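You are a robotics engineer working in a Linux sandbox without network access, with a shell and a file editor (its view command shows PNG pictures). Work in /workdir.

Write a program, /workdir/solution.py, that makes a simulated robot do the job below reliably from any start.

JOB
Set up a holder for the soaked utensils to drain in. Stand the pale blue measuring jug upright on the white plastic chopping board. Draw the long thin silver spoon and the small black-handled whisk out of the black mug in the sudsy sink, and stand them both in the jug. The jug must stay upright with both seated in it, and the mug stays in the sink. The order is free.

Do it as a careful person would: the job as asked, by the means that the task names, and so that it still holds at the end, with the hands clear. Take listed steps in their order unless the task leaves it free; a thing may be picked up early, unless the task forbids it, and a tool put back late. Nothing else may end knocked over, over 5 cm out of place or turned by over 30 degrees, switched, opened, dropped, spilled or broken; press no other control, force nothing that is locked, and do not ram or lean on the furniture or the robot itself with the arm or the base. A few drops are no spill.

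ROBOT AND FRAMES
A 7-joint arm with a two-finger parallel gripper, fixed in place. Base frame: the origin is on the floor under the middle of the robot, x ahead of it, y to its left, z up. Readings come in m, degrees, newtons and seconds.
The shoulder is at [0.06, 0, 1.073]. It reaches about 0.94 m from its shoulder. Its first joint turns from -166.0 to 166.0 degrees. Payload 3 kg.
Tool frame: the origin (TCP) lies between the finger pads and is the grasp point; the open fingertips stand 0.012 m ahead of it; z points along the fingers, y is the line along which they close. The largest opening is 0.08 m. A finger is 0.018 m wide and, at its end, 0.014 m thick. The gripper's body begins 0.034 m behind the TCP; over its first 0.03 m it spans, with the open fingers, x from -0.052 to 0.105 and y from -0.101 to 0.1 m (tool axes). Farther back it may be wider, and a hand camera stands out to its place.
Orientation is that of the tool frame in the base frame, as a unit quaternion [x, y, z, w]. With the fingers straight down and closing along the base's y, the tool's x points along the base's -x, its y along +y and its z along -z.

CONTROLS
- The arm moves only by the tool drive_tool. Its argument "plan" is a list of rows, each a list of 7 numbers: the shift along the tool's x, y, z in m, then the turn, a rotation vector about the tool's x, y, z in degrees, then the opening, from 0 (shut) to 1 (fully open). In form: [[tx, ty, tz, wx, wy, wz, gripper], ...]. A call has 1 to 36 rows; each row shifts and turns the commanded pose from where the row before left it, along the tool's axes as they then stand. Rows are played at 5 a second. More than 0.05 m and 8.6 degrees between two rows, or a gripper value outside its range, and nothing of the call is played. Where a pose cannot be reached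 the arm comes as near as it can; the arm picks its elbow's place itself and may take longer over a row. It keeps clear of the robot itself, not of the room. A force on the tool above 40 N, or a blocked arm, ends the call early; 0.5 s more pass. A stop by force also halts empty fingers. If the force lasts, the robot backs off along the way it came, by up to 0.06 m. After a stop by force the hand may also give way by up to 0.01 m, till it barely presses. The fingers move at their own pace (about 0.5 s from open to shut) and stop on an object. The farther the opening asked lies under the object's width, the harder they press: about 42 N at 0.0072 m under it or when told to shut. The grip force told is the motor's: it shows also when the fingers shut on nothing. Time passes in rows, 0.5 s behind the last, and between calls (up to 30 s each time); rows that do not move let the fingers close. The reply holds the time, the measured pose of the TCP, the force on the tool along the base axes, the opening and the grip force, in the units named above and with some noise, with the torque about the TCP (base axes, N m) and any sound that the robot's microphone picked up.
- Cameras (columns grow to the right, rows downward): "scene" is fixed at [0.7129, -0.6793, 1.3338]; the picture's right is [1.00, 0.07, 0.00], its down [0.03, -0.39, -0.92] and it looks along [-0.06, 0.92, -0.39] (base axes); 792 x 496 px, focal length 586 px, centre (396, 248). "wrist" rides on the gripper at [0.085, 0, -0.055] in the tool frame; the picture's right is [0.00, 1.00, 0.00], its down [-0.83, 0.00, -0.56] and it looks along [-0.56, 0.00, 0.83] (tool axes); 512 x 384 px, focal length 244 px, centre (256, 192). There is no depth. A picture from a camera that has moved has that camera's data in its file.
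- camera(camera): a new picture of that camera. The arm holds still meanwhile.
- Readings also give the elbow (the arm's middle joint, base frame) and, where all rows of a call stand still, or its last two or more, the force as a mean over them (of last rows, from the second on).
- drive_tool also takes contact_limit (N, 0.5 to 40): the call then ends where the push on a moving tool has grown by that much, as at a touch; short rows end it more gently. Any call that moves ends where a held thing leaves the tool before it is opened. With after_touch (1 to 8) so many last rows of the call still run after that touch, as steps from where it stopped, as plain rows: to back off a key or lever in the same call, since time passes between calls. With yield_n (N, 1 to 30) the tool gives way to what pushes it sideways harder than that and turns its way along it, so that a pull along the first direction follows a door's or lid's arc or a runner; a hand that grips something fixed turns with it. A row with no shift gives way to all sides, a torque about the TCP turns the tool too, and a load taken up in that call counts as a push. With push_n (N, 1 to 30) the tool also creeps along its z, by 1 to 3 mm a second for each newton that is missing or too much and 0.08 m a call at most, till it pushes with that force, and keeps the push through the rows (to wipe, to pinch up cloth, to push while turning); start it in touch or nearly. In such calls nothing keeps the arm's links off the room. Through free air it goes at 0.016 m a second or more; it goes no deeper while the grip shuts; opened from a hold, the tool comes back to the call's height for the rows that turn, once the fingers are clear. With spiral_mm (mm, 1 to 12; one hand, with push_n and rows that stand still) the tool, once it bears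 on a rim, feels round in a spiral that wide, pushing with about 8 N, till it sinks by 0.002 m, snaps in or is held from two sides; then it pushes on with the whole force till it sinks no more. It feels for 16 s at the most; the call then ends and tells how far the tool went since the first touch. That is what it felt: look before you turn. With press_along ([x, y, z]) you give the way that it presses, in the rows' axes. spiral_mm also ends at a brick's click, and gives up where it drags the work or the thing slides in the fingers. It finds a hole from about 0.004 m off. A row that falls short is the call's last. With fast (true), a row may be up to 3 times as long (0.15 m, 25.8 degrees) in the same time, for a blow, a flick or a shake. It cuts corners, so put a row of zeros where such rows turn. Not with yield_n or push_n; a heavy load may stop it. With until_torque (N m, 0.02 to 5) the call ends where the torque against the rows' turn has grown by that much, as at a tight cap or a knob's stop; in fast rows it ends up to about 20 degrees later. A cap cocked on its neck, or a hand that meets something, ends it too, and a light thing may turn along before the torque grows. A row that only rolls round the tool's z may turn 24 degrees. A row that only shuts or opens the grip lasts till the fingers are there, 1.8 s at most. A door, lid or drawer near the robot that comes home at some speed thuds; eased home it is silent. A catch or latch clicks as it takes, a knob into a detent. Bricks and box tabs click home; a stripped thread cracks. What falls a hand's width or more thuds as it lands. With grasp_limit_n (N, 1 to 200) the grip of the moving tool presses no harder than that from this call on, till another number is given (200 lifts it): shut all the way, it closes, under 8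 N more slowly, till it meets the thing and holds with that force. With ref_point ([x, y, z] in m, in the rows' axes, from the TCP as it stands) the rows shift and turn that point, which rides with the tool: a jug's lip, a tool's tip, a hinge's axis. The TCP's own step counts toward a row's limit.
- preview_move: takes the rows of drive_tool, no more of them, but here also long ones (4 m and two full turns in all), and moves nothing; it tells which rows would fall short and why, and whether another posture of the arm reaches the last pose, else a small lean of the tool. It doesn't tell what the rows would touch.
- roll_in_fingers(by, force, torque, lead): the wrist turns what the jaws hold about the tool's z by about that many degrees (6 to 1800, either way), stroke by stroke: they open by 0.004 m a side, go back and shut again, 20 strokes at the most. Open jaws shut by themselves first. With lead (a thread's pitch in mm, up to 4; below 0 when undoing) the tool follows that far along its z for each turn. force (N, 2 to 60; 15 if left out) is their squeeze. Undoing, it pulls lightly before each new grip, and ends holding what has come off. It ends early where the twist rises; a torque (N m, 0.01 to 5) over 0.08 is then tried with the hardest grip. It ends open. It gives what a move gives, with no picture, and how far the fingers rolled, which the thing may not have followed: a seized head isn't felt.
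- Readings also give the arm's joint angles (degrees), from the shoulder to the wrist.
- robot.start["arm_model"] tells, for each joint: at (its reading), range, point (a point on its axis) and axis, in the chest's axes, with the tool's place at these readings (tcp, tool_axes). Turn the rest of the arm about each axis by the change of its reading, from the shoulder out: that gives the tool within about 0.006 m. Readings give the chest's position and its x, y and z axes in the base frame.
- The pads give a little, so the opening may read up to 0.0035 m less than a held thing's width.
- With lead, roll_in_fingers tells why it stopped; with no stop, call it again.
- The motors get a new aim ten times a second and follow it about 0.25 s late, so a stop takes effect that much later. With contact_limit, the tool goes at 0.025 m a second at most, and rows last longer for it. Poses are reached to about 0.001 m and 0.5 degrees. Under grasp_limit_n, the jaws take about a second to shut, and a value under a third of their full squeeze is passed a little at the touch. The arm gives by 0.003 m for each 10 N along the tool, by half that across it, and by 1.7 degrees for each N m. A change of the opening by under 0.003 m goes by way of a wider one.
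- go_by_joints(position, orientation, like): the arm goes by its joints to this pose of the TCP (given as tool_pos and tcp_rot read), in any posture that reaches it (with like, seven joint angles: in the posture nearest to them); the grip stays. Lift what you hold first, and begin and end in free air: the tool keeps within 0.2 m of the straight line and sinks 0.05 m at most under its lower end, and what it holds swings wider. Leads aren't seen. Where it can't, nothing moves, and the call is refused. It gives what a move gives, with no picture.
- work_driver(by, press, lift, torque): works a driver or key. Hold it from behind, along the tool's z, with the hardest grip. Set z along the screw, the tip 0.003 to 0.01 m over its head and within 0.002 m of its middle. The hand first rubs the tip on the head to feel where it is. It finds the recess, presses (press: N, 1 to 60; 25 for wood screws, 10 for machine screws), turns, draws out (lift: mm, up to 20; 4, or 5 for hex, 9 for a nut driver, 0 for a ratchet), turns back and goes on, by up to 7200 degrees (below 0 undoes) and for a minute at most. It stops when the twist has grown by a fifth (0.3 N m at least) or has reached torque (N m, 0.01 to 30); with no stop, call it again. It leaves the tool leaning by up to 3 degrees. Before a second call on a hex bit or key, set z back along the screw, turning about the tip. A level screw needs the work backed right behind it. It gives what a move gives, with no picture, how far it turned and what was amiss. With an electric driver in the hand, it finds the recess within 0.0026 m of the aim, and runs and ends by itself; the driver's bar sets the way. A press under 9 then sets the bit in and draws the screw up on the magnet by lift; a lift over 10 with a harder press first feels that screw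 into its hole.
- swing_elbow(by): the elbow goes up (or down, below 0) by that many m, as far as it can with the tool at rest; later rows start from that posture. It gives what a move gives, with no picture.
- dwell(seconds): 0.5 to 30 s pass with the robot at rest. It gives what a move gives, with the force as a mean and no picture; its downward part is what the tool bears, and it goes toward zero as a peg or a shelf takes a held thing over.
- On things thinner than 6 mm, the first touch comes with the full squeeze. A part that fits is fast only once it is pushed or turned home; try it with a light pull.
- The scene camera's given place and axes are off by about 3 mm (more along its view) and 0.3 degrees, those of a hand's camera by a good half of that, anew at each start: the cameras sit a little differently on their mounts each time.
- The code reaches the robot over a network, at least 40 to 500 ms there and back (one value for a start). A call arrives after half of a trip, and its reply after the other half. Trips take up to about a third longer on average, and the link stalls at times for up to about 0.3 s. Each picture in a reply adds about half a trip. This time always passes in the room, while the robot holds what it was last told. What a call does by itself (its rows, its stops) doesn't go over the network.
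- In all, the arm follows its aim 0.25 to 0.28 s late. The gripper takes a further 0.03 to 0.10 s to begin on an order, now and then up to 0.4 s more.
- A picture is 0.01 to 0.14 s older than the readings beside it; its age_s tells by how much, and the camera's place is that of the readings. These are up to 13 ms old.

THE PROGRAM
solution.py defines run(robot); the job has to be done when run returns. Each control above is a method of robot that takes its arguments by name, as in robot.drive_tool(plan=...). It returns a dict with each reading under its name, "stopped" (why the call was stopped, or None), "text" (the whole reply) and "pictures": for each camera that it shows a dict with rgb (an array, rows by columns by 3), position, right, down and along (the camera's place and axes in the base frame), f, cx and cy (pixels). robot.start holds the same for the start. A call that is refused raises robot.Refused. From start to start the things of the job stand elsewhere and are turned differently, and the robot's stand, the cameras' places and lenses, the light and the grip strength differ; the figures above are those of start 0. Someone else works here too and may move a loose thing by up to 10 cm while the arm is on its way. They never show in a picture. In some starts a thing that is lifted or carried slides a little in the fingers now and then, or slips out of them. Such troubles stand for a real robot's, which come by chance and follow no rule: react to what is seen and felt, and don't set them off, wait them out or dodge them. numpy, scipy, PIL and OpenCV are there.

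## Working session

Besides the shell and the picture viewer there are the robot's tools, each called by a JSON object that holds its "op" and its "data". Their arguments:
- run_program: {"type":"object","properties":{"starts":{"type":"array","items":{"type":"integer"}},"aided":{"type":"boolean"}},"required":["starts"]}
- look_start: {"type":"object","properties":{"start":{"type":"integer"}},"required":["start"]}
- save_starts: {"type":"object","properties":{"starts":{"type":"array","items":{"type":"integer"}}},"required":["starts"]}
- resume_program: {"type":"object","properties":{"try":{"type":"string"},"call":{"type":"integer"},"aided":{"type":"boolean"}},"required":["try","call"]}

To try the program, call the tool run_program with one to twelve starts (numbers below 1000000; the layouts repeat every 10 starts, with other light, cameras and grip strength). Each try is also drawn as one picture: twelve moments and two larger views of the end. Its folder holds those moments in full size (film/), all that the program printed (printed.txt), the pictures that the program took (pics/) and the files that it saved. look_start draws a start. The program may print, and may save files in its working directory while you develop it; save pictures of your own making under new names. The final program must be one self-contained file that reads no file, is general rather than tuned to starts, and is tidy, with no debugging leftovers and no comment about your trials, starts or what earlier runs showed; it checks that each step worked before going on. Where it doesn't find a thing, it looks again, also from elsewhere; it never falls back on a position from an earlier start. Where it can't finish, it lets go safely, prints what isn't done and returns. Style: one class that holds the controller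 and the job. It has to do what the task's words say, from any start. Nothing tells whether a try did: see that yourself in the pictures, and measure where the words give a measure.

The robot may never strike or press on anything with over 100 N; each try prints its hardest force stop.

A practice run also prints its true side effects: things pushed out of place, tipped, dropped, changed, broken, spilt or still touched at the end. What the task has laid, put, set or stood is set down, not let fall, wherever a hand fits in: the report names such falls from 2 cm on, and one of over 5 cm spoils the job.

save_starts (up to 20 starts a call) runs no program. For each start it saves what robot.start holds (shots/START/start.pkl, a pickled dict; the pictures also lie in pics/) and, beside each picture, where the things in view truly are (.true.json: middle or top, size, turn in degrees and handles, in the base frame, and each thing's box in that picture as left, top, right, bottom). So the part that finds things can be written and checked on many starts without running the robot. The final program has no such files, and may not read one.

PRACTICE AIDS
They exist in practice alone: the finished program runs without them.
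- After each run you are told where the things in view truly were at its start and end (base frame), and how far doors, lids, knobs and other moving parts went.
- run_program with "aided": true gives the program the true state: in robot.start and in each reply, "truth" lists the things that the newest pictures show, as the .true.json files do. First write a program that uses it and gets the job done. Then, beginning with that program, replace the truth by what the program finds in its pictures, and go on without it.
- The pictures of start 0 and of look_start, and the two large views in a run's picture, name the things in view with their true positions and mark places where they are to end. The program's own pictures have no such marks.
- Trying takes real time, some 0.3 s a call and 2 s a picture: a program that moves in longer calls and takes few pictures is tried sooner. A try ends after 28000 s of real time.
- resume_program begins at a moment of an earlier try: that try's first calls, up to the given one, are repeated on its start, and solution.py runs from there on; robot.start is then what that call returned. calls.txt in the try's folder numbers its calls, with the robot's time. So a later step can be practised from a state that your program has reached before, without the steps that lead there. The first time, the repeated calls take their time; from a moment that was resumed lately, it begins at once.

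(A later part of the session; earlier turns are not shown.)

```bash
cd /workdir/dev && wc -l main.py && cat main.py
```

```text
889 main.py
"""Stand the measuring jug on the chopping board and move the whisk and the spoon from the mug into it.

Things are found by fitting their known shapes to several pictures of the hand camera. Grasps and
placements are chosen among many hand poses by clearance and reach. Every step is checked by eye or
by touch, and what has gone wrong is looked for afresh and done again.
"""
import cv2
import numpy as np
from scipy.spatial.transform import Rotation

UP = np.array([0.0, 0.0, 1.0])

# The robot (m).
SHOULDER = np.array([0.06, 0.0, 1.073])
HAND_LENGTH, WRIST_OFFSET = 0.207, 0.088
WRIST_NEAR, WRIST_FAR = 0.33, 0.706
CAMERA_IN_TOOL = np.array([0.085, 0.0, -0.055])
FULL_OPENING = 0.08

# The kitchen and the things (m).
COUNTER_Z = 0.900
TRANSIT_Z, CARRY_Z, JUG_LIFT = 1.25, 1.35, 0.02
BOARD_LENGTH, BOARD_WIDTH, BOARD_THICK = 0.28, 0.19, 0.011
BOARD_Z = COUNTER_Z + BOARD_THICK
JUG_FOOT_R, JUG_RIM_R, JUG_HEIGHT, JUG_FLOOR = 0.050, 0.060, 0.145, 0.004
JUG_HANDLE = np.array([(0.072, 0.125), (0.082, 0.124), (0.092, 0.116), (0.095, 0.10), (0.095, 0.08),
                       (0.094, 0.06), (0.093, 0.045), (0.092, 0.03)])
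JUG_SPOUT = np.array([(-0.066, 0.143), (-0.069, 0.144)])
MUG_RIM_R, MUG_RIM_Z, MUG_DEPTH = 0.045, 0.850, 0.100
MUG_FREE_R = 0.098

# Per utensil: its length, its handle's radius, how far under the tip it is held, how far the fingers
# open for it, and the score from which it counts as seen.
UTENSILS = {
    "whisk": {"length": 0.205, "radius": 0.008, "hold": 0.028, "open": 0.036, "sure": 0.5},
    "spoon": {"length": 0.252, "radius": 0.003, "hold": 0.034, "open": 0.030, "sure": 0.3},
}

# What the opening reads on each thing when it is properly held (m).
HELD_WIDTHS = {"jug": (0.0012, 0.009), "whisk": (0.009, 0.019), "spoon": (0.0012, 0.011)}

ROUNDS = 7


def unit(v):
    v = np.asarray(v, float)
    return v / np.linalg.norm(v, axis=-1, keepdims=True)


def level(degrees):
    """Horizontal unit vectors with these headings."""
    a = np.radians(degrees)
    return np.stack([np.cos(a), np.sin(a), np.zeros_like(a)], -1)


def heading_of(v):
    return float(np.degrees(np.arctan2(v[1], v[0])))


def wrap(degrees):
    return (degrees + 180.0) % 360.0 - 180.0


def turn(axis, degrees):
    return Rotation.from_rotvec(unit(axis) * np.radians(degrees)).as_matrix()


def grid(centre, half, step):
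    """Points of a level square grid."""
    ticks = np.arange(-half, half + step / 2, step)
    x, y = (a.ravel() for a in np.meshgrid(ticks, ticks))
    return np.asarray(centre, float) + np.stack([x, y, 0 * x], -1)


def hand_axes(heading, lean, axis=UP):
    """Tool axes whose fingers point down `axis`, leaning by `lean` toward `heading`, camera behind them."""
    ahead = unit(level(heading) - axis * (level(heading) @ axis))
    c, s = np.cos(np.radians(lean)), np.sin(np.radians(lean))
    x, z = -axis * s - ahead * c, -axis * c + ahead * s
    return np.stack([x, np.cross(z, x), z], 1)


def project(view, points):
    """Pixels and depths of points in a view."""
    d = (np.asarray(points, float) - view["position"]) @ view["axes"]
    depth = np.maximum(d[..., 2:], 1e-3)
    return d[..., :2] / depth * view["f"] + view["centre"], depth[..., 0]


def sample(image, uv):
    """Bilinear samples of a one-channel image, zero outside it."""
    flat = np.clip(uv, -9, 9999).astype(np.float32).reshape(-1, 2)
    padded = np.zeros((-(-len(flat) // 256) * 256, 2), np.float32)
    padded[:len(flat)] = flat
    values = cv2.remap(image, padded.reshape(-1, 256, 2), None, cv2.INTER_LINEAR)
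    return values.reshape(-1)[:len(flat)].reshape(uv.shape[:-1])


def read(view, channel, points):
    """A channel's values at points, and how far each point is in plain view."""
    uv, _ = project(view, points)
    return sample(view[channel], uv), sample(view["free"], uv)


def climb(score, start, steps, halvings):
    """Pattern search for the maximum of a score that takes many rows of parameters at once."""
    moves = np.stack(np.meshgrid(*[(0.0, -s, s) for s in steps], indexing="ij"), -1).reshape(-1, len(steps))
    best = np.array(start, float)
    for _ in range(halvings + 1):
        for _ in range(12):
            scores = score(best + moves)
            k = int(np.argmax(scores))
            best = best + moves[k]
            if k == 0:
                break
        moves = moves / 2
    return best, float(scores[k])


def if_sure(fit, score):
    return fit if fit["score"] > score else None


class Setback(Exception):
    """A step did not work; the job looks again and goes on from what it sees."""


class DrainHolderJob:
    def __init__(self, robot):
        self.robot = robot
        self.state = robot.start
        self.opening = FULL_OPENING
        self.jug = self.board = self.mug = None
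        self.in_jug = {}
        self.drawn = set()
        self.held = None

    # ------------------------------------------------------------------ pictures

    @staticmethod
    def make_view(picture, hand=None):
        """A picture's camera, its light and colour maps, and which pixels the fingers leave free."""
        rgb = cv2.GaussianBlur(picture["rgb"].astype(np.float32), (0, 0), 0.6)
        red, green, blue = np.moveaxis(np.log(rgb + 12.0), 2, 0)
        view = {"position": np.array(picture["position"]), "f": picture["f"],
                "axes": np.stack([picture["right"], picture["down"], picture["along"]], 1),
                "centre": np.array([picture["cx"] - 0.5, picture["cy"] - 0.5])}
        free = np.ones(red.shape, np.float32)
        if hand is not None:
            pos, axes, opening = hand
            profile = ((-0.001, 0.013), (0.016, 0.013), (-0.001, -0.010), (0.008, -0.040), (0.030, -0.024), (0.030, -0.040))
            finger = np.array([(x, opening / 2 + y, z) for x in (-0.012, 0.012) for y, z in profile])
            for side in (1, -1):
                uv, _ = project(view, pos + (finger * (1, side, 1)) @ axes.T)
                cv2.fillConvexPoly(free, cv2.convexHull(uv.astype(np.int32)), 0.0)
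        seen = free > 0
        light, cool, teal = (red + green + blue) / 3, blue - red, green - red
        light -= np.percentile(light[seen], 75)
        cool -= np.median(cool[seen])
        teal -= np.median(teal[seen])
        gx, gy = (cv2.Sobel(light, cv2.CV_32F, *d) / 8 for d in ((1, 0), (0, 1)))
        xx, yy, xy = (cv2.GaussianBlur(g, (0, 0), 2.5) for g in (gx * gx, gy * gy, gx * gy))
        view.update(
            free=cv2.erode(free, np.ones((5, 5), np.uint8), borderValue=0), colours=(red, green, blue), light=light, cool=cool,
            white=cool + 0.35 * light, grain=((xx - yy) / (xx + yy + 1e-4), 2 * xy / (xx + yy + 1e-4)),
            pale=np.clip((cool - 0.12) / 0.22, 0, 1) * np.clip((0.95 - cool) / 0.15, 0, 1) * np.clip((0.55 - teal) / 0.1, 0, 1))
        return view

    @staticmethod
    def hide(view, points, width=None):
        """The view with the hull of these points, or a line of this width through them, left out."""
        free = view["free"].copy()
        uv, depth = project(view, points)
        uv = np.rint(np.clip(uv, -9999, 9999)).astype(np.int32)
        if width is None:
            cv2.fillConvexPoly(free, cv2.convexHull(uv), 0.0)
        else:
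            cv2.polylines(free, [uv], False, 0.0, int(min(width * view["f"] / depth.mean(), 200)) + 1)
        return dict(view, free=free)

    def look(self, camera="wrist"):
        picture = self.robot.camera(camera=camera)["pictures"][camera]
        return self.make_view(picture, (*self.pose, self.state["opening"]) if camera == "wrist" else None)

    # ------------------------------------------------------------------ finding the jug

    @staticmethod
    def jug_body(base, grow=0.0):
        ring = level(np.arange(0, 360, 7.5))
        return base + np.vstack([ring * (JUG_FOOT_R + grow) + UP * 0.002, ring * (JUG_RIM_R + grow) + UP * JUG_HEIGHT])

    def jug_outline(self, view, base):
        """Pixels evenly spread round the silhouette of the jug's body, and their outward normals."""
        uv, _ = project(view, self.jug_body(base))
        hull = cv2.convexHull(uv.astype(np.float32))[:, 0].astype(float)
        hull = np.vstack([hull, hull[:1]])
        run = np.r_[0, np.cumsum(np.linalg.norm(np.diff(hull, axis=0), axis=1))]
        at = np.linspace(0, run[-1], 72, endpoint=False)
        edge = np.stack([np.interp(at, run, hull[:, 0]), np.interp(at, run, hull[:, 1])], 1)
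        tangent = unit(np.roll(edge, -1, 0) - np.roll(edge, 1, 0) + 1e-9)
        return edge, np.stack([tangent[:, 1], -tangent[:, 0]], 1)

    def jug_score(self, views, base, gap):
        """How much of an upright jug's outline is bluer inside than outside."""
        total = weight = 0.0
        for view in views:
            edge, out = self.jug_outline(view, base)
            inner, outer = edge - out * gap, edge + out * gap
            free = sample(view["free"], inner) * sample(view["free"], outer)
            total += np.sum(np.clip((sample(view["cool"], inner) - sample(view["cool"], outer)) / 0.3, 0, 1) * free)
            weight += free.sum()
        return total / max(weight, 50.0)

    def find_jug(self, views, bases):
        """The upright jug near one of these places: its base, its handle's heading and the fit's score."""
        core = np.array([level(a) * r + UP * z for a in range(0, 360, 60)
                         for r, z in ((0.035, 0.012), (0.04, 0.07), (0.045, 0.135))])
        total = weight = 0.0
        for view in views:
            pale, free = read(view, "pale", bases[:, None] + core)
            total, weight = total + (pale * free).sum(1), weight + free.sum(1)
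        fill = total / np.maximum(weight, 14.0)
        base = max(bases[np.argsort(-fill)[:30]], key=lambda b: self.jug_score(views, b, 7.0))
        for gap, step in ((5.0, 0.004), (1.6, 0.002)):
            xy, score = climb(lambda rows: [self.jug_score(views, np.r_[p, base[2]], gap) for p in rows],
                              base[:2], [step] * 2, 2)
            base = np.r_[xy, base[2]]
        headings = np.arange(0, 360, 4.0)
        parts = np.vstack([JUG_HANDLE, JUG_SPOUT])
        points = base + level(headings)[:, None] * parts[:, :1] + UP * parts[:, 1:]
        votes = 0.0
        for view in views:
            edge, out = self.jug_outline(view, base)
            uv, _ = project(view, points)
            beside = np.einsum("abkj,kj->abk", uv[:, :, None] - edge, out).max(2) > 2.5
            votes = votes + ((sample(view["pale"], uv) - 0.35) * sample(view["free"], uv) * beside).sum(1)
        votes = sum(np.roll(votes, k) for k in (-1, 0, 1))
        return {"base": base, "handle": headings[np.argmax(votes)], "score": score if fill.max() > 0.4 else 0.0}

    # ------------------------------------------------------------------ finding the board

    @staticmethod
    def board_score(views, poses, gap):
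        """For rows of (x, y, heading): how well all four edges of the board show, whiter inside."""
        along, across = level(poses[:, 2])[:, None, None], level(poses[:, 2] + 90.0)[:, None, None]
        t = np.linspace(-0.8, 0.8, 10)
        one = np.ones_like(t)
        local = np.array([(one, t), (-one, t), (t, one), (t, -one)]).transpose(0, 2, 1)
        normal = np.trunc(local)
        centre = np.c_[poses[:, :2], np.full(len(poses), BOARD_Z)][:, None, None]
        edge = centre + along * local[..., :1] * BOARD_LENGTH / 2 + across * local[..., 1:] * BOARD_WIDTH / 2
        out = (along * normal[..., :1] + across * normal[..., 1:]) * gap
        total = weight = 0.0
        for view in views:
            (inner, a), (outer, b) = read(view, "white", edge - out), read(view, "white", edge + out)
            total = total + (np.tanh(np.maximum(inner - outer, 0) / 0.15) * a * b).sum(2)
            weight = weight + (a * b).sum(2)
        return np.exp(np.log(total / np.maximum(weight, 4.0) + 0.02).mean(1))

    def find_board(self, views, centres):
        """The board near one of these places: the middle of its top, its heading and the fit's score."""
        face = level(np.arange(0, 360, 30.0)) * 0.082
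        total = weight = 0.0
        for view in views:
            white, free = read(view, "white", centres[:, None] + face)
            light, _ = read(view, "light", centres[:, None] + face)
            total, weight = total + ((white > -0.02) * (light > -0.3) * free).sum(1), weight + free.sum(1)
        centres = centres[np.argsort(-total / np.maximum(weight, 6.0))[:1000], :2]
        poses = [np.c_[centres, np.full(len(centres), heading)] for heading in np.arange(0, 180, 7.5)]
        scores = np.concatenate([self.board_score(views, rows, 0.013) for rows in poses])
        poses, fits = np.vstack(poses), []
        for _ in range(3):
            pose = poses[np.argmax(scores)]
            scores[np.linalg.norm(poses[:, :2] - pose[:2], axis=1) < 0.06] = 0.0
            for gap in (0.008, 0.005):
                pose, score = climb(lambda rows: self.board_score(views, rows, gap), pose, [0.004, 0.004, 2.0], 1)
            fits.append({"top": np.r_[pose[:2], BOARD_Z], "heading": pose[2], "score": score})
        return max(fits, key=lambda fit: fit["score"])

    # ------------------------------------------------------------------ finding the mug

    @staticmethod
    def mug_score(views, centres, gap):
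        """How well a thin dark ring with bright suds in it shows round these centres."""
        ring = level(np.arange(0, 360, 15.0))
        total = weight = 0.0
        for view in views:
            (inner, a), (rim, _), (outer, b) = (read(view, "light", centres[:, None] + ring * (MUG_RIM_R + d))
                                                for d in (-gap, 0.0, gap))
            dark = np.clip((inner - rim) / 0.9, 0, 1) + np.clip((outer - rim) / 0.9, 0, 1)
            total, weight = total + (dark * (inner > -0.8) * a * b).sum(1) / 2, weight + (a * b).sum(1)
        return total / np.maximum(weight, 20.0)

    def find_mug(self, views, centres):
        """The mug near one of these places: the middle of its rim and the fit's score."""
        fits = []
        for view in views:
            suds, free = read(view, "light", centres[:, None] + level(np.arange(0, 360, 60.0)) * 0.02)
            suds = np.median(suds, 1)
            uv, _ = project(view, centres[:, None] + level(np.arange(0, 360, 30.0)) * MUG_RIM_R)
            rim = np.percentile(sample(cv2.erode(view["light"], np.ones((5, 5), np.uint8)), uv), 70, axis=1)
            rough = np.where((free.min(1) > 0.5) & (suds > -0.7), suds - rim, -9.0)
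            near = (centres[np.argsort(-rough)[:150], None] + grid(np.zeros(3), 0.0045, 0.003)).reshape(-1, 3)
            start = near[np.argmax(self.mug_score([view], near, 0.009))]
            sight = start + np.outer(np.arange(-0.016, 0.017, 0.004), unit(view["position"] - start))
            start = sight[np.argmax(self.mug_score(views, sight, 0.009))]
            rim, score = climb(lambda rows: self.mug_score(views, rows, 0.007), start, [0.002] * 3, 2)
< truncated lines 310-611 >
...w, self.jug_body(self.jug["base"], 0.005))
        self.board = if_sure(self.find_board([view], grid(top, 0.15, 0.012)), 0.6)
        if not self.board:
            raise Setback("the board is not where it was")

    def look_at_jug(self, sides):
        """Fit the jug to close pictures from these sides; returns the views."""
        for _ in range(3):
            base = self.jug["base"]
            views = [self.look_from(base, self.bearing(base) + side, 0.19, 0.36, 14) for side in sides]
            height = BOARD_Z if self.on_board(base, 0.0) else COUNTER_Z
            jug = self.find_jug(views, grid(np.r_[base[:2], height], 0.15, 0.012))
            last = self.find_jug(views[-1:], grid(jug["base"], 0.15, 0.012))
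            if last["score"] < 0.2:
                break
            moved = np.linalg.norm(last["base"] - jug["base"]) > 0.008 or np.linalg.norm(jug["base"] - base) > 0.05
            self.jug = last if moved else jug
            if not moved:
                return views
        self.jug = None
        raise Setback("the jug is not standing where it was")

    def jug_shift(self, view):
        """How far the jug is, in this view, from where it was last seen."""
        jug = self.find_jug([view], grid(self.jug["base"], 0.12, 0.012))
        return float(np.linalg.norm(jug["base"] - self.jug["base"]))

    def look_at_mug(self):
        """Fit the mug to close pictures from three sides and from above; returns the views."""
        for _ in range(3):
            rim = self.mug["rim"]
            heading = self.bearing(rim)
            views = [self.look_from(rim, heading, 0.2, 0.33, 8)]
            mug = self.find_mug(views, grid(rim, 0.14, 0.01))
            rim = np.r_[mug["rim"][:2], rim[2]]
            if mug["score"] < 0.4:
                break
            views += [self.look_from(rim, heading + side, 0.15, 0.205, 28) for side in (42, 0, -42)]
            self.mug = self.find_mug(views, grid(rim, 0.03, 0.01))
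            if self.mug["score"] > 0.5:
                return views
        self.mug = None
        raise Setback("the mug is not where it was")

    def jug_as_vessel(self):
        return {"rim": self.jug["base"] + UP * JUG_HEIGHT, "radius": JUG_RIM_R - 0.002,
                "floor": JUG_FOOT_R - 0.006, "depth": JUG_HEIGHT - JUG_FLOOR}

    def standing_in(self, views, vessel, names):
        """Those of these utensils that are seen to stand in the vessel."""
        found = {name: if_sure(self.find_standing(views, name, vessel), UTENSILS[name]["sure"]) for name in names}
        return {name: utensil for name, utensil in found.items() if utensil}

    def inspect(self):
        """See where the board and the jug are, and which of the utensils taken so far stand in the jug."""
        self.in_jug = {}
        self.look_at_board()
        for sides in ((32, 0, -32), (-70, -45), (45, 70)):
            views = self.look_at_jug(sides)
            self.in_jug.update(self.standing_in(views, self.jug_as_vessel(), self.drawn - set(self.in_jug)))
            if self.drawn <= set(self.in_jug):
                return

    # ------------------------------------------------------------------ the jug

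    def plan_jug_grasp(self):
        """A pinch on the rim, away from handle and spout, with the hand as upright as reach allows."""
        base, obstacles, options = self.jug["base"], self.jug_points(self.jug), []
        taper = np.degrees(np.arctan((JUG_RIM_R - JUG_FOOT_R) / JUG_HEIGHT))
        for swing in range(-60, 61, 10):
            heading = self.bearing(base) + swing
            for side in (90, -90):
                from_handle = abs(wrap(heading + side - self.jug["handle"]))
                if not 40 <= from_handle <= 130:
                    continue
                wall = turn(level(heading + side + 90), taper) @ UP
                pos = base + level(heading + side) * (JUG_RIM_R - 0.001) + UP * JUG_HEIGHT - wall * 0.016
                for lean in range(0, 56, 5):
                    axes = hand_axes(heading, lean, wall)
                    if self.in_reach([pos, pos + UP * 0.06], axes):
                        room = self.clearance(obstacles, [pos], axes, 0.04, fingers=False)
                        for utensil in self.in_jug.values():
                            way = [pos + UP * z for z in (0.0, 0.03, 0.06, 0.09)]
                            room = min(room, self.clearance(self.rod_points(utensil), way, axes, 0.04) - 0.008)
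                        cost = lean + 0.15 * abs(swing) + 0.1 * abs(from_handle - 80) + 3000 * max(0.012 - room, 0)
                        options.append((cost, pos, axes))
                        break
        if not options:
            raise Setback("the jug is out of reach")
        return min(options, key=lambda option: option[0])[1:]

    def move_jug(self):
        """Pinch the jug's rim, carry it low over the counter and stand it on the middle of the board."""
        base = self.jug["base"]
        pos, axes = self.plan_jug_grasp()
        self.opening = 0.04
        self.travel(pos + UP * 0.07, axes)
        for height in (0.07, 0.04):
            self.settle(pos + UP * height, axes)
            if self.jug_shift(self.look()) > 0.009:
                raise Setback("the jug has been moved")
        if self.feel(pos, axes, 4.0, 0.005):
            raise Setback("the fingers met something at the jug's rim")
        if not self.grip("jug", 0.04):
            raise Setback("the fingers missed the jug's rim")
        pos, axes = self.pose
        self.move((pos + UP * (BOARD_Z + JUG_LIFT - base[2]), axes), step=0.01)
        goal, spin = self.board["top"], self.bearing(self.board["top"]) - self.bearing(base)
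        down, down_axes = goal + turn(UP, spin) @ (pos - base), turn(UP, spin) @ axes
        self.glide(down + UP * JUG_LIFT, down_axes)
        self.jug = dict(self.jug, base=goal, handle=self.jug["handle"] + spin)
        self.set_jug_down()

    def set_jug_down(self):
        pos, axes = self.pose
        self.feel(np.r_[pos[:2], COUNTER_Z + JUG_HEIGHT - 0.025], axes, 3.0, 0.002)
        self.release(0.03, UP * 0.05)

    # ------------------------------------------------------------------ the utensils

    def plan_draw(self, name, utensil, others):
        """A grasp square to the handle that keeps the hand off the other utensil and what is round the mug."""
        shape, rim = UTENSILS[name], self.mug["rim"]
        ground = np.r_[rim[:2], COUNTER_Z + 0.008]
        around = np.vstack([ground + level(np.arange(0, 360, 6.0)) * r for r in np.arange(MUG_FREE_R, 0.23, 0.016)])
        obstacles = np.vstack([around, rim + level(np.arange(0, 360, 15.0)) * MUG_RIM_R])
        pos = utensil["tip"] - utensil["axis"] * shape["hold"]
        options = []
        for swing in range(-75, 76, 5):
            for lean in range(30, 81, 5):
                axes = hand_axes(self.bearing(pos) + swing, lean, utensil["axis"])
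                back = -axes[:, 2]
                way = [pos + back * 0.05 + UP * 0.04, pos + back * 0.05, pos + back * 0.025, pos, pos + UP * 0.04]
                if not self.in_reach([pos, pos + UP * 0.12], axes):
                    continue
                room = min(self.clearance(obstacles, [pos], axes, shape["open"]), 0.02)
                for other in others:
                    room = min(room, self.clearance(self.rod_points(other), way, axes, shape["open"]) - 0.009)
                spare = min(WRIST_FAR - self.wrist_distance(pos, axes), 0.02)
                options.append((room + 0.15 * spare - 5e-5 * lean - 2e-5 * abs(swing), pos, axes, lean, room))
        if not options:
            raise Setback(f"the {name} is out of reach")
        return max(options, key=lambda option: option[0])[1:]

    def draw(self, name):
        """Draw a utensil out of the mug."""
        shape = UTENSILS[name]
        views = self.look_at_mug()
        standing = self.standing_in(views, self.mug, set(UTENSILS) - set(self.in_jug))
        if name not in standing:
            raise Setback(f"the {name} is not in the mug")
        pos, axes, lean, _ = self.plan_draw(name, standing.pop(name), list(standing.values()))
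        ready = pos - axes[:, 2] * 0.05
        self.opening = shape["open"]
        self.move((np.r_[ready[:2], max(ready[2], 1.06)], axes), (ready, axes), step=0.025)
        self.settle(ready, axes)
        touched = self.feel(pos, axes, 3.5, 0.005)
        if touched or not self.grip(name, shape["open"]):
            self.move((ready, axes), step=0.015)
            raise Setback(f"the fingers did not get round the {name}")
        self.drawn.add(name)
        self.held.update(angle=float(lean), reach=shape["length"] - shape["hold"], source=self.pose)
        if self.feel(pos + UP * 0.115, axes, 8.0, 0.005):
            self.put_back()
            raise Setback(f"the {name} caught on something")
        self.move((self.within_reach(pos + UP * 0.21, axes), axes), step=0.025)

    def put_back(self):
        """Lower the held utensil to where it was taken from, and let go."""
        (pos, axes), name = self.held["source"], self.held["name"]
        if np.linalg.norm((self.pose[0] - pos)[:2]) > 0.02:
            self.travel(self.within_reach(pos + UP * 0.21, axes), axes)
            self.move((pos + UP * 0.13, axes), step=0.02)
        self.feel(pos, axes, 3.5, 0.005)
        self.release(UTENSILS[name]["open"], -axes[:, 2] * 0.05)

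    def plan_seat(self, blocked):
        """Where to stand the held utensil in the jug: leaning on the rim, clear of the other and of blocked spots."""
        shape, vessel = UTENSILS[self.held["name"]], self.jug_as_vessel()
        rim, jug_points = vessel["rim"], self.jug_points(self.jug)
        others = [self.rod_points(other) for other in self.in_jug.values()]
        options = []
        for way in range(-120, 121, 15):
            heading = self.bearing(rim) + way
            for ahead, side in ((0.012, 0.0), (0.024, 0.0), (0.0, 0.0), (0.006, 0.02), (0.006, -0.02), (-0.018, 0.0)):
                foot = rim - UP * vessel["depth"] + level(heading) * ahead + level(heading + 90) * side
                rest = np.sqrt((vessel["radius"] - shape["radius"] - 0.009) ** 2 - side ** 2)
                axis = unit(rim + level(heading) * rest + level(heading + 90) * side - foot)
                pos = foot + axis * self.held["reach"]
                swept = np.vstack([np.linspace(foot, pos, 20) + UP * z for z in np.arange(0, 0.2, 0.015)])
                merit = -0.25 * np.hypot(ahead - 0.008, side) - (0.0 if others else 2e-4 * abs(way + 45))
                merit += sum(min(np.linalg.norm(foot - spot), 0.03) for spot in blocked)
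                for other in others:
                    merit += min(np.linalg.norm(swept[:, None] - other, axis=2).min(), 0.034)
                    merit += 0.05 * min(np.linalg.norm(pos - other[-1]), 0.11)
                for swing in range(-60, 61, 15):
                    axes = hand_axes(self.bearing(rim) + swing, self.held["angle"], axis)
                    if not self.in_reach([pos, pos + UP * 0.18], axes):
                        continue
                    room = self.clearance(jug_points, [pos], axes, shape["open"])
                    for other in others:
                        room = min(room, self.clearance(other, [pos], axes, shape["open"]) - 0.009)
                    options.append((merit + 2 * min(room, 0.015) - 4e-5 * abs(swing), pos, axes, foot, room, way, swing, ahead, side))
        if not options:
            raise Setback("the jug is out of reach")
        return max(options, key=lambda option: option[0])[1:]

    def carry(self, above, axes):
        """Take the held utensil to this pose over the jug, its foot passing above whatever stands there."""
        start, base = self.pose[0], self.jug["base"]
        height = max([above[2]] + [other["tip"][2] + 0.02 + self.held["reach"] for other in self.in_jug.values()])
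        waypoints = [(np.r_[above[:2], height], axes), (above, axes)]
        if np.linalg.norm((start - base)[:2]) > 0.3:
            waypoints.insert(0, (np.r_[above[:2] + unit((start - above)[:2]) * 0.16, height], axes))
        else:
            waypoints.insert(0, (np.r_[start[:2], height], self.pose[1]))
        self.move(*waypoints, step=0.03)

    def seat(self):
        """Lower the held utensil into the jug till its foot stands on the floor, and let go."""
        name, blocked = self.held["name"], []
        background = self.look("scene")
        for _ in range(7):
            pos, axes, foot, *_ = self.plan_seat(blocked)
            above = pos + UP * (JUG_HEIGHT + 0.04)
            self.carry(above, axes)
            view = self.look("scene")
            if not self.held.get("doubted") and self.jug_shift(view) > 0.025:
                self.held["doubted"] = True
                raise Setback("the jug seems to have been moved")
            angle, self.held["angle"] = self.held["angle"], self.measure_held(view, background)[0]
            if abs(self.held["angle"] - angle) > 3.0:
                continue
            self.settle(above, axes)
            if self.feel(pos + UP * 0.03, axes, 2.5, 0.005):
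                blocked.append(foot)
                self.move((above, axes), step=0.02)
                continue
            self.feel(pos - UP * 0.012, axes, 2.5, 0.002)
            self.release(UTENSILS[name]["open"], unit(unit(pos - foot) - axes[:, 2]) * 0.06)
            return
        raise Setback(f"the {name} does not go into the jug")

    # ------------------------------------------------------------------ the job

    def undone(self):
        """What is left to do, by the last look."""
        left = [] if self.jug_placed() else ["the jug is not standing on the board"]
        return left + [f"the {name} is not standing in the jug" for name in UTENSILS if name not in self.in_jug]

    def advance(self):
        """Look at how things stand and take the next step; returns whether the job is done."""
        self.rise()
        if not (self.jug and self.board and self.mug):
            self.survey()
        self.inspect()
        if not self.undone():
            return True
        if not self.held and not self.jug_placed():
            self.move_jug()
            return False
        if not self.held:
            self.draw(next(name for name in UTENSILS if name not in self.in_jug))
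        self.seat()
        return False

    def run(self):
        for _ in range(ROUNDS):
            try:
                if self.held and self.held["name"] == "jug":
                    self.set_jug_down()
                if self.advance():
                    print("Done: the jug stands on the board with the whisk and the spoon in it.")
                    return
            except (Setback, self.robot.Refused) as trouble:
                print(f"Looking again, as {trouble}.")
        print("Not done: " + "; ".join(self.undone()) + ".")


def run(robot):
    DrainHolderJob(robot).run()
```

```bash
cd /workdir/dev && cat t9.py && cat ds.py && cat u.py && cat ed.py && cat build.sh && cat trace.py && cat stop.py && cat drop.py && cat summ.py
```

```text
import sys
from ds import *
from main import *
from multiprocessing import Pool
S=pickle.load(open('sets.pkl','rb'))
def mk(R,bright,g0,gs,sc):
    def ev(views, name, feet, axes, spots, slack=0.0):
        points = feet[:, None] + axes[:, None] * spots[:, None]
        fits, frees = [], []
        for view in views:
            uv, depth = project(view, points)
            run = unit(uv[:, -1] - uv[:, 0] + 1e-9)
            normal = np.stack([run[:, 1], -run[:, 0]], 1)[:, None]
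            scale = (view["f"] / depth)[..., None]
            inner, outer = normal * scale * 0.0016, normal * (scale * (R + slack) + 2.0)
            left, right, a, b, c = (sample(view["light"], uv + d) for d in (outer, -outer, inner, -inner, 0))
            lo=np.minimum(np.minimum(a,b),c); hi=np.maximum(np.maximum(a,b),c); core=(a+b+c)/3
            lo=(lo+core)/2; hi=(hi+core)/2
            contrast = np.maximum(np.minimum(left, right) - lo, bright * (hi - np.maximum(left, right)))
            cl,cr,cc=(sample(view["cool"], uv + d) for d in (outer,-outer,0))
            cool = np.maximum(cc-np.maximum(cl,cr), np.minimum(cl,cr)-cc)
            nx, ny = normal[..., 0], normal[..., 1]
            aligned = sample(view["grain"][0], uv) * (nx * nx - ny * ny) + sample(view["grain"][1], uv) * 2 * nx * ny
            fit = np.tanh(np.maximum(contrast, 0) / sc + np.clip(cool, 0, 0.2) * 3) * np.clip((aligned+g0) / gs, 0, 1)
            free = sample(view["free"], uv + outer) * sample(view["free"], uv - outer)
            fits.append(fit * free); frees.append(free)
        return np.array(fits), np.array(frees)
    return ev
VAR={'base':None,'a':mk(0.004,0.7,0,0.7,0.35),'b':mk(0.004,1,0.3,0.6,0.25),'c':mk(0.0045,1,0.1,0.5,0.2)}
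def one(s):
    j=job(); V=[view(*p) for p in s['pics']]; out=[]
    if s['kind']=='jug': j.jug={'base':s['base']}; ves=j.jug_as_vessel()
    else: ves={"rim": s['rim'], "radius": MUG_RIM_R - 0.002, "floor": 0.036, "depth": MUG_DEPTH}
    if 'whisk' in s['has']:
        w=j.find_standing(V,'whisk',ves); V=[j.hide(v,j.rod_points(w)[10:],0.019) for v in V]
    for k,ev in VAR.items():
        j=job()
        if ev: j.rod_evidence=ev
        out.append(j.find_standing(V,'spoon',ves)['score'])
    return out
if __name__=='__main__':
    cv2.setNumThreads(1)
    S=[s for s in S if s['has'] and s['kind']=='jug']
    with Pool(2) as p: R=np.array(p.map(one,S))
    for kind in('jug',):
        for has in (True,False):
            m=[s['kind']==kind and ('spoon' in s['has'])==has for s in S]
            for i,k in enumerate(VAR):
                r=np.sort(R[m,i]); print(kind,has,k,np.round(r[:12] if has else r[-6:],2),'med %.2f'%np.median(r))
    for i in np.argsort(R[:,2]):
        s=S[i]
        if ('spoon' in s['has'])==(R[i,2]<0.4): print(s['d'][-11:],s['has'],len(s['pics']),s['pics'][0][0][-13:],np.round(R[i],2))
import re
from u import *
import main as M
def job():
    j=M.DrainHolderJob.__new__(M.DrainHolderJob); j.held=None; j.in_jug={}; return j
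def parse(d):
    """events: ('pic',file,opening,cam) / ('line',text)"""
    fs=sorted(glob.glob(d+'/pics/*.png'))[2:]; k=0; ev=[]; op=0.08
    for l in open(d+'/log.txt'):
        m=re.search(r' o ([\d.]+) ',l)
        if m and 'drive' in l: op=float(m.group(1))
        if re.match(r'\d+ camera',l): ev.append(('pic',fs[k],op)); k+=1
        else: ev.append(('line',l))
    return ev
def view(f,op):
    c=load(f); return M.DrainHolderJob.make_view(c,(*handpose(c),op) if 'wrist' in f else None)
def sets(pattern):
    out=[]
    for d in sorted(glob.glob('/workdir/runs/'+pattern)):
        ev=parse(d); pend=[]; seated=set(); last=None; indraw=False
        for e in ev:
            if e[0]=='pic':
                if 'wrist' in e[1]: pend.append(e[1:])
                continue
            l=e[1]
            if 'find_board' in l: pend=[]
            if 'find_jug' in l:
                if len(pend)>=2 and len(pend)<=3: out.append(dict(d=d,kind='jug',pics=pend,base=np.array(eval(re.search(r'base=(\[.*?\])',l).group(1))),has=set(seated)))
                pend=[]
            if 'find_mug' in l and len(pend)==4 and 'seat' not in l:
                rim=np.array(eval(re.search(r'rim=(\[.*?\])',l).group(1)))
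                if load(pend[-1][0])['position'][2]<1.15: out.append(dict(d=d,kind='mug',pics=pend,rim=rim,has={'whisk','spoon'}-seated))
                pend=[]
            if 'draw' in l and '->' in l and 'plan' not in l: last=l.split()[1]; pend=[]
            if l.strip().startswith('seat') and '-> None' in l: seated.add(last); pend=[]
    return out
if __name__=='__main__':
    S=sets('009_*')+sets('011_*'); pickle.dump(S,open('sets.pkl','wb'))
    import collections; print(collections.Counter((s['kind'],len(s['pics']),tuple(sorted(s['has']))) for s in S))
import json,cv2,numpy as np,glob,pickle
def load(f):
    f=f.replace('.png','')
    c=json.load(open(f+'.json'))
    for k in('position','right','down','along'): c[k]=np.array(c[k])
    c['rgb']=cv2.imread(f+'.png')[:,:,::-1].copy(); c['file']=f
    return c
def proj(c,P):
    d=np.asarray(P,float)-c['position']; z=d@c['along']
    return np.stack([c['cx']+c['f']*(d@c['right'])/z,c['cy']+c['f']*(d@c['down'])/z],-1)
def ray(c,u,v):
    d=c['along']+c['right']*(u-c['cx'])/c['f']+c['down']*(v-c['cy'])/c['f']; return d/np.linalg.norm(d)
def tri(obs):
    A=np.zeros((3,3));b=np.zeros(3)
    for c,u,v in obs:
        d=ray(c,u,v);M=np.eye(3)-np.outer(d,d);A+=M;b+=M@c['position']
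    P=np.linalg.solve(A,b); return P,[np.round(proj(c,P)-(u,v),1) for c,u,v in obs]
def crop(c,x0,y0,w,h,s):
    return cv2.resize(c['rgb'][y0:y0+h,x0:x0+w,::-1],None,fx=s,fy=s,interpolation=cv2.INTER_CUBIC)
def circ(c,r,n=90):
    t=np.linspace(0,2*np.pi,n); return np.array(c)+r*np.stack([np.cos(t),np.sin(t),0*t],1)
def draw(c,curves,x0,y0,w,h,s,col=(0,0,255)):
    im=crop(c,x0,y0,w,h,s)
    for P in curves:
        for u,v in (proj(c,P)-(x0,y0)+0.0)*s: cv2.circle(im,(int(u),int(v)),1,col,-1)
    return im
def ortho(c,z,x0,x1,y0,y1,res):
    X,Y=np.meshgrid(np.arange(x0,x1,res),np.arange(y1,y0,-res))
    uv=(proj(c,np.stack([X,Y,0*X+z],-1))-0.5).astype(np.float32)
    return cv2.remap(c['rgb'][:,:,::-1].copy(),uv[...,0],uv[...,1],cv2.INTER_CUBIC)
def jugaxis(t,off=0.0205):
    a=np.radians(t['yaw']); return np.array(t['centre'][:2])-off*np.array([np.cos(a),np.sin(a)])
from scipy.spatial.transform import Rotation as Rot
def handpose(c):
    A=np.stack([c['right'],c['down'],c['along']],1)
    Ac=np.array([[0,1,0],[-0.8269,0,-0.5622],[-0.5622,0,0.8269]]).T
    R=A@Ac.T
    return c['position']-R@np.array([0.085,0,-0.055]),R
def dirv(h): return np.array([np.cos(np.radians(h)),np.sin(np.radians(h)),0])
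def truth(s):
    T={t['name']:t for t in json.load(open(f'/workdir/shots/{s%10}/pics/000_scene.true.json'))['things']}
    sp=T['long spoon']; rot=(sp['yaw']+158+180)%360-180
    Z=Rot.from_euler('z',rot,degrees=True).as_matrix()
    W=lambda p:np.array(sp['centre'])+(np.array(p)-[0.907,-0.096,0.87])@Z.T
    Wi=lambda p:(np.array(p)-np.array(sp['centre']))@Z+[0.907,-0.096,0.87]
    j=T['measuring jug']; jug=np.array([*j['centre'][:2],0.9])-0.0148*dirv(j['yaw'])
    return dict(T=T,W=W,Wi=Wi,jug=jug,jyaw=j['yaw'],board=np.array(T['plastic board']['centre']),byaw=T['plastic board']['yaw'])
RUNS=[(int(d.split('start')[-1]),d) for d in sorted(glob.glob('/workdir/runs/00[56]_*'))]
def pics(d): return [load(f) for f in sorted(glob.glob(d+'/pics/*_wrist.png'))]
class Ed:
    def __init__(s,f='/workdir/dev/main.py'): s.f=f; s.s=open(f).read()
    def rep(s,a,b,n=1):
        assert s.s.count(a)==n,(a,s.s.count(a)); s.s=s.s.replace(a,b)
    def between(s,a,b,new):
        i=s.s.index(a); j=s.s.index(b,i+1); s.s=s.s[:i]+new+s.s[j:]
    def save(s): open(s.f,'w').write(s.s)
#!/bin/sh
cd /workdir; cat dev/main.py dev/trace.py > solution.py; python3 -c "import ast;ast.parse(open('solution.py').read())"


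# ---- development tracing
import functools as _ft, time as _tm
def _fmt(x):
    if isinstance(x, dict):
        if 'light' in x: return 'view'
        return '{' + ' '.join(f'{k}={_fmt(v)}' for k, v in x.items()) + '}'
    if isinstance(x, np.ndarray):
        if x.shape == (3, 3): return 'z' + str(np.round(x[:, 2], 2).tolist()) + 'y' + str(np.round(x[:, 1], 2).tolist())
        return str(np.round(x, 4).tolist()) if x.size < 8 else f'arr{x.shape}'
    if isinstance(x, (list, tuple)): return '(' + ' '.join(_fmt(v) for v in x[:9]) + ')'
    if isinstance(x, (float, np.floating)): return f'{x:.4g}'
    return str(x)
def _log(*a):
    with open('log.txt', 'a') as f: print(*a, file=f)
def _wrap(name):
    f = getattr(DrainHolderJob, name)
    @_ft.wraps(f)
    def g(self, *a, **k):
        t = _tm.process_time()
        try: r = f(self, *a, **k)
        except Exception as e:
            _log(' ', name, 'RAISED', repr(e)); raise
        _log(' ', name, *[x for x in a if isinstance(x, str)], '->', _fmt(r), f'[{_tm.process_time()-t:.1f}s]')
        return r
    setattr(DrainHolderJob, name, g)
for _n in list(vars(DrainHolderJob)):
    if _n.startswith(('find_', 'plan_', 'measure_')) or _n in ('jug_shift', 'grip', 'draw', 'seat', 'move_jug', 'inspect', 'advance'): _wrap(_n)
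class _Spy:
    def __init__(s, r): s.r = r; s.start = r.start; s.Refused = r.Refused; s.n = 0
    def __getattr__(s, n):
        def f(**k):
            s.n += 1
            r = getattr(s.r, n)(**k)
            if n == 'camera': _log(s.n, 'camera', k['camera'])
            elif 'tool_pos' in r:
                _log(s.n, n, len(k.get('plan', [])), {a: b for a, b in k.items() if a != 'plan'} or '', 't', r['time_s'], r['tool_pos'], 'F', r['ft_force'], 'T', r['wrist_torque'], 'o', r['opening'], r['finger_force'], 'q', [round(x) for x in r['joint angles']], r['stopped'] or '', [l for l in r['text'].split('\n') if 'sound' in l or 'heard' in l or 'short' in l] or '')
            else: _log(s.n, n, r['text'])
            return r
        return f
def run(robot):
    DrainHolderJob(_Spy(robot)).run()

# ---- development: end at the first lost utensil
_cg = DrainHolderJob.check_grip
class _End(Exception): pass
def _check(self):
    try: _cg(self)
    except Setback as e:
        if 'jug' not in str(e): raise _End(str(e))
        raise
DrainHolderJob.check_grip = _check
def run(robot):
    job = DrainHolderJob(_Spy(robot))
    try: job.run()
    except _End as e:
        print(e); job.rise()
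        a, b = np.r_[job.mug['rim'][:2], COUNTER_Z], np.r_[job.jug['base'][:2], COUNTER_Z]
        for t in (0.25, 0.6, 1.0):
            p = a + t * (b - a)
            job.look_from(p, job.bearing(p), 0.08, 0.40, -12)
        p = (a + b) / 2
        job.look_from(p, job.bearing(p), 0.1, 0.52, -12)

# ---- development: drop on purpose, then take pictures
def run(robot):
    import random
    job = DrainHolderJob(_Spy(robot))
    rnd = random.Random(int(robot.start['pictures']['scene']['rgb'].sum()))
    job.survey()
    for _ in range(4):
        try:
            job.rise(); job.inspect()
            if job.jug_placed(): break
            job.move_jug()
        except Setback: pass
    for name in UTENSILS:
        try:
            job.draw(name)
            pos, axes, *_ = job.plan_seat([])
            above = pos + UP * (JUG_HEIGHT + 0.04)
            start = job.pose[0]
            poses = job.path([(np.r_[above[:2] + unit((start - above)[:2]) * 0.16, above[2]], axes), (above, axes)], 0.03)
            k = int(len(poses) * rnd.uniform(0.35, 0.8))
            job.follow(poses[:k]); job.held = None; job.opening = 0.05
            job.follow(poses[k:k + 3])
            print(name, 'dropped at', np.round(poses[k][0], 3), k, len(poses))
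        except Setback as e: print(e)
        job.rise()
    a, b = np.r_[job.mug['rim'][:2], COUNTER_Z], np.r_[job.jug['base'][:2], COUNTER_Z]
    for t in (0.25, 0.6, 1.0):
        p = a + t * (b - a)
        job.look_from(p, job.bearing(p), 0.08, 0.40, -12)
    p = (a + b) / 2
    job.look_from(p, job.bearing(p), 0.1, 0.52, -12)
import sys,re,glob
for d in sorted(glob.glob('/workdir/runs/'+sys.argv[1]+'*')):
    L=open(d+'/log.txt').read().split('\n'); out=[]; zs=None
    for l in L:
        if 'plan_draw' in l or 'plan_pick' in l: out.append('\n   '+l.split()[1][:5]+' '+' '.join(l.split(')')[0].split(']')[-1].split()[:3]))
        elif 'plan_seat' in l and 'RAISED' not in l:
            zs=float(re.findall(r'\(\[.*?, .*?, (.*?)\]',l)[0]); last=l.split(')')[0].split(']')[-1].split()
        elif 'measure_held' in l: out.append('m'+l.split('->')[1].split('[')[0].strip())
        elif 'contact_limit' in l and "2.5" in l.split('t ')[0]+l[:45]:
            z=float(re.findall(r' t [\d.]+ \[.*?, .*?, (.*?)\]',l)[0]); st='stopped' in l
            if zs and (st or z<zs): out.append(f"dz={1000*(z-zs):.0f}{'c' if st else ''}{last}")
        if 'heard' in l: out.append('<'+l.split('heard:')[1].strip("'] ")+'>')
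        if 'RAISED' in l and 'advance' in l: out.append('!'+l.split('Setback')[-1][:50])
    sc=re.findall(r'find_standing (\w+).*score=([-\d.e]+)','\n'.join(L))
    js=[float(x) for x in re.findall(r'find_jug.*score=([\d.]+)','\n'.join(L))]
    bs=[float(x) for x in re.findall(r'find_board.*score=([\d.]+)','\n'.join(L))]
    print(d.split('/')[-1],'jugmin %.2f boardmin %.2f'%(min(js),min(bs)),' '.join(a[0]+b[1:4] for a,b in sc),' '.join(out).replace("'",""))
```

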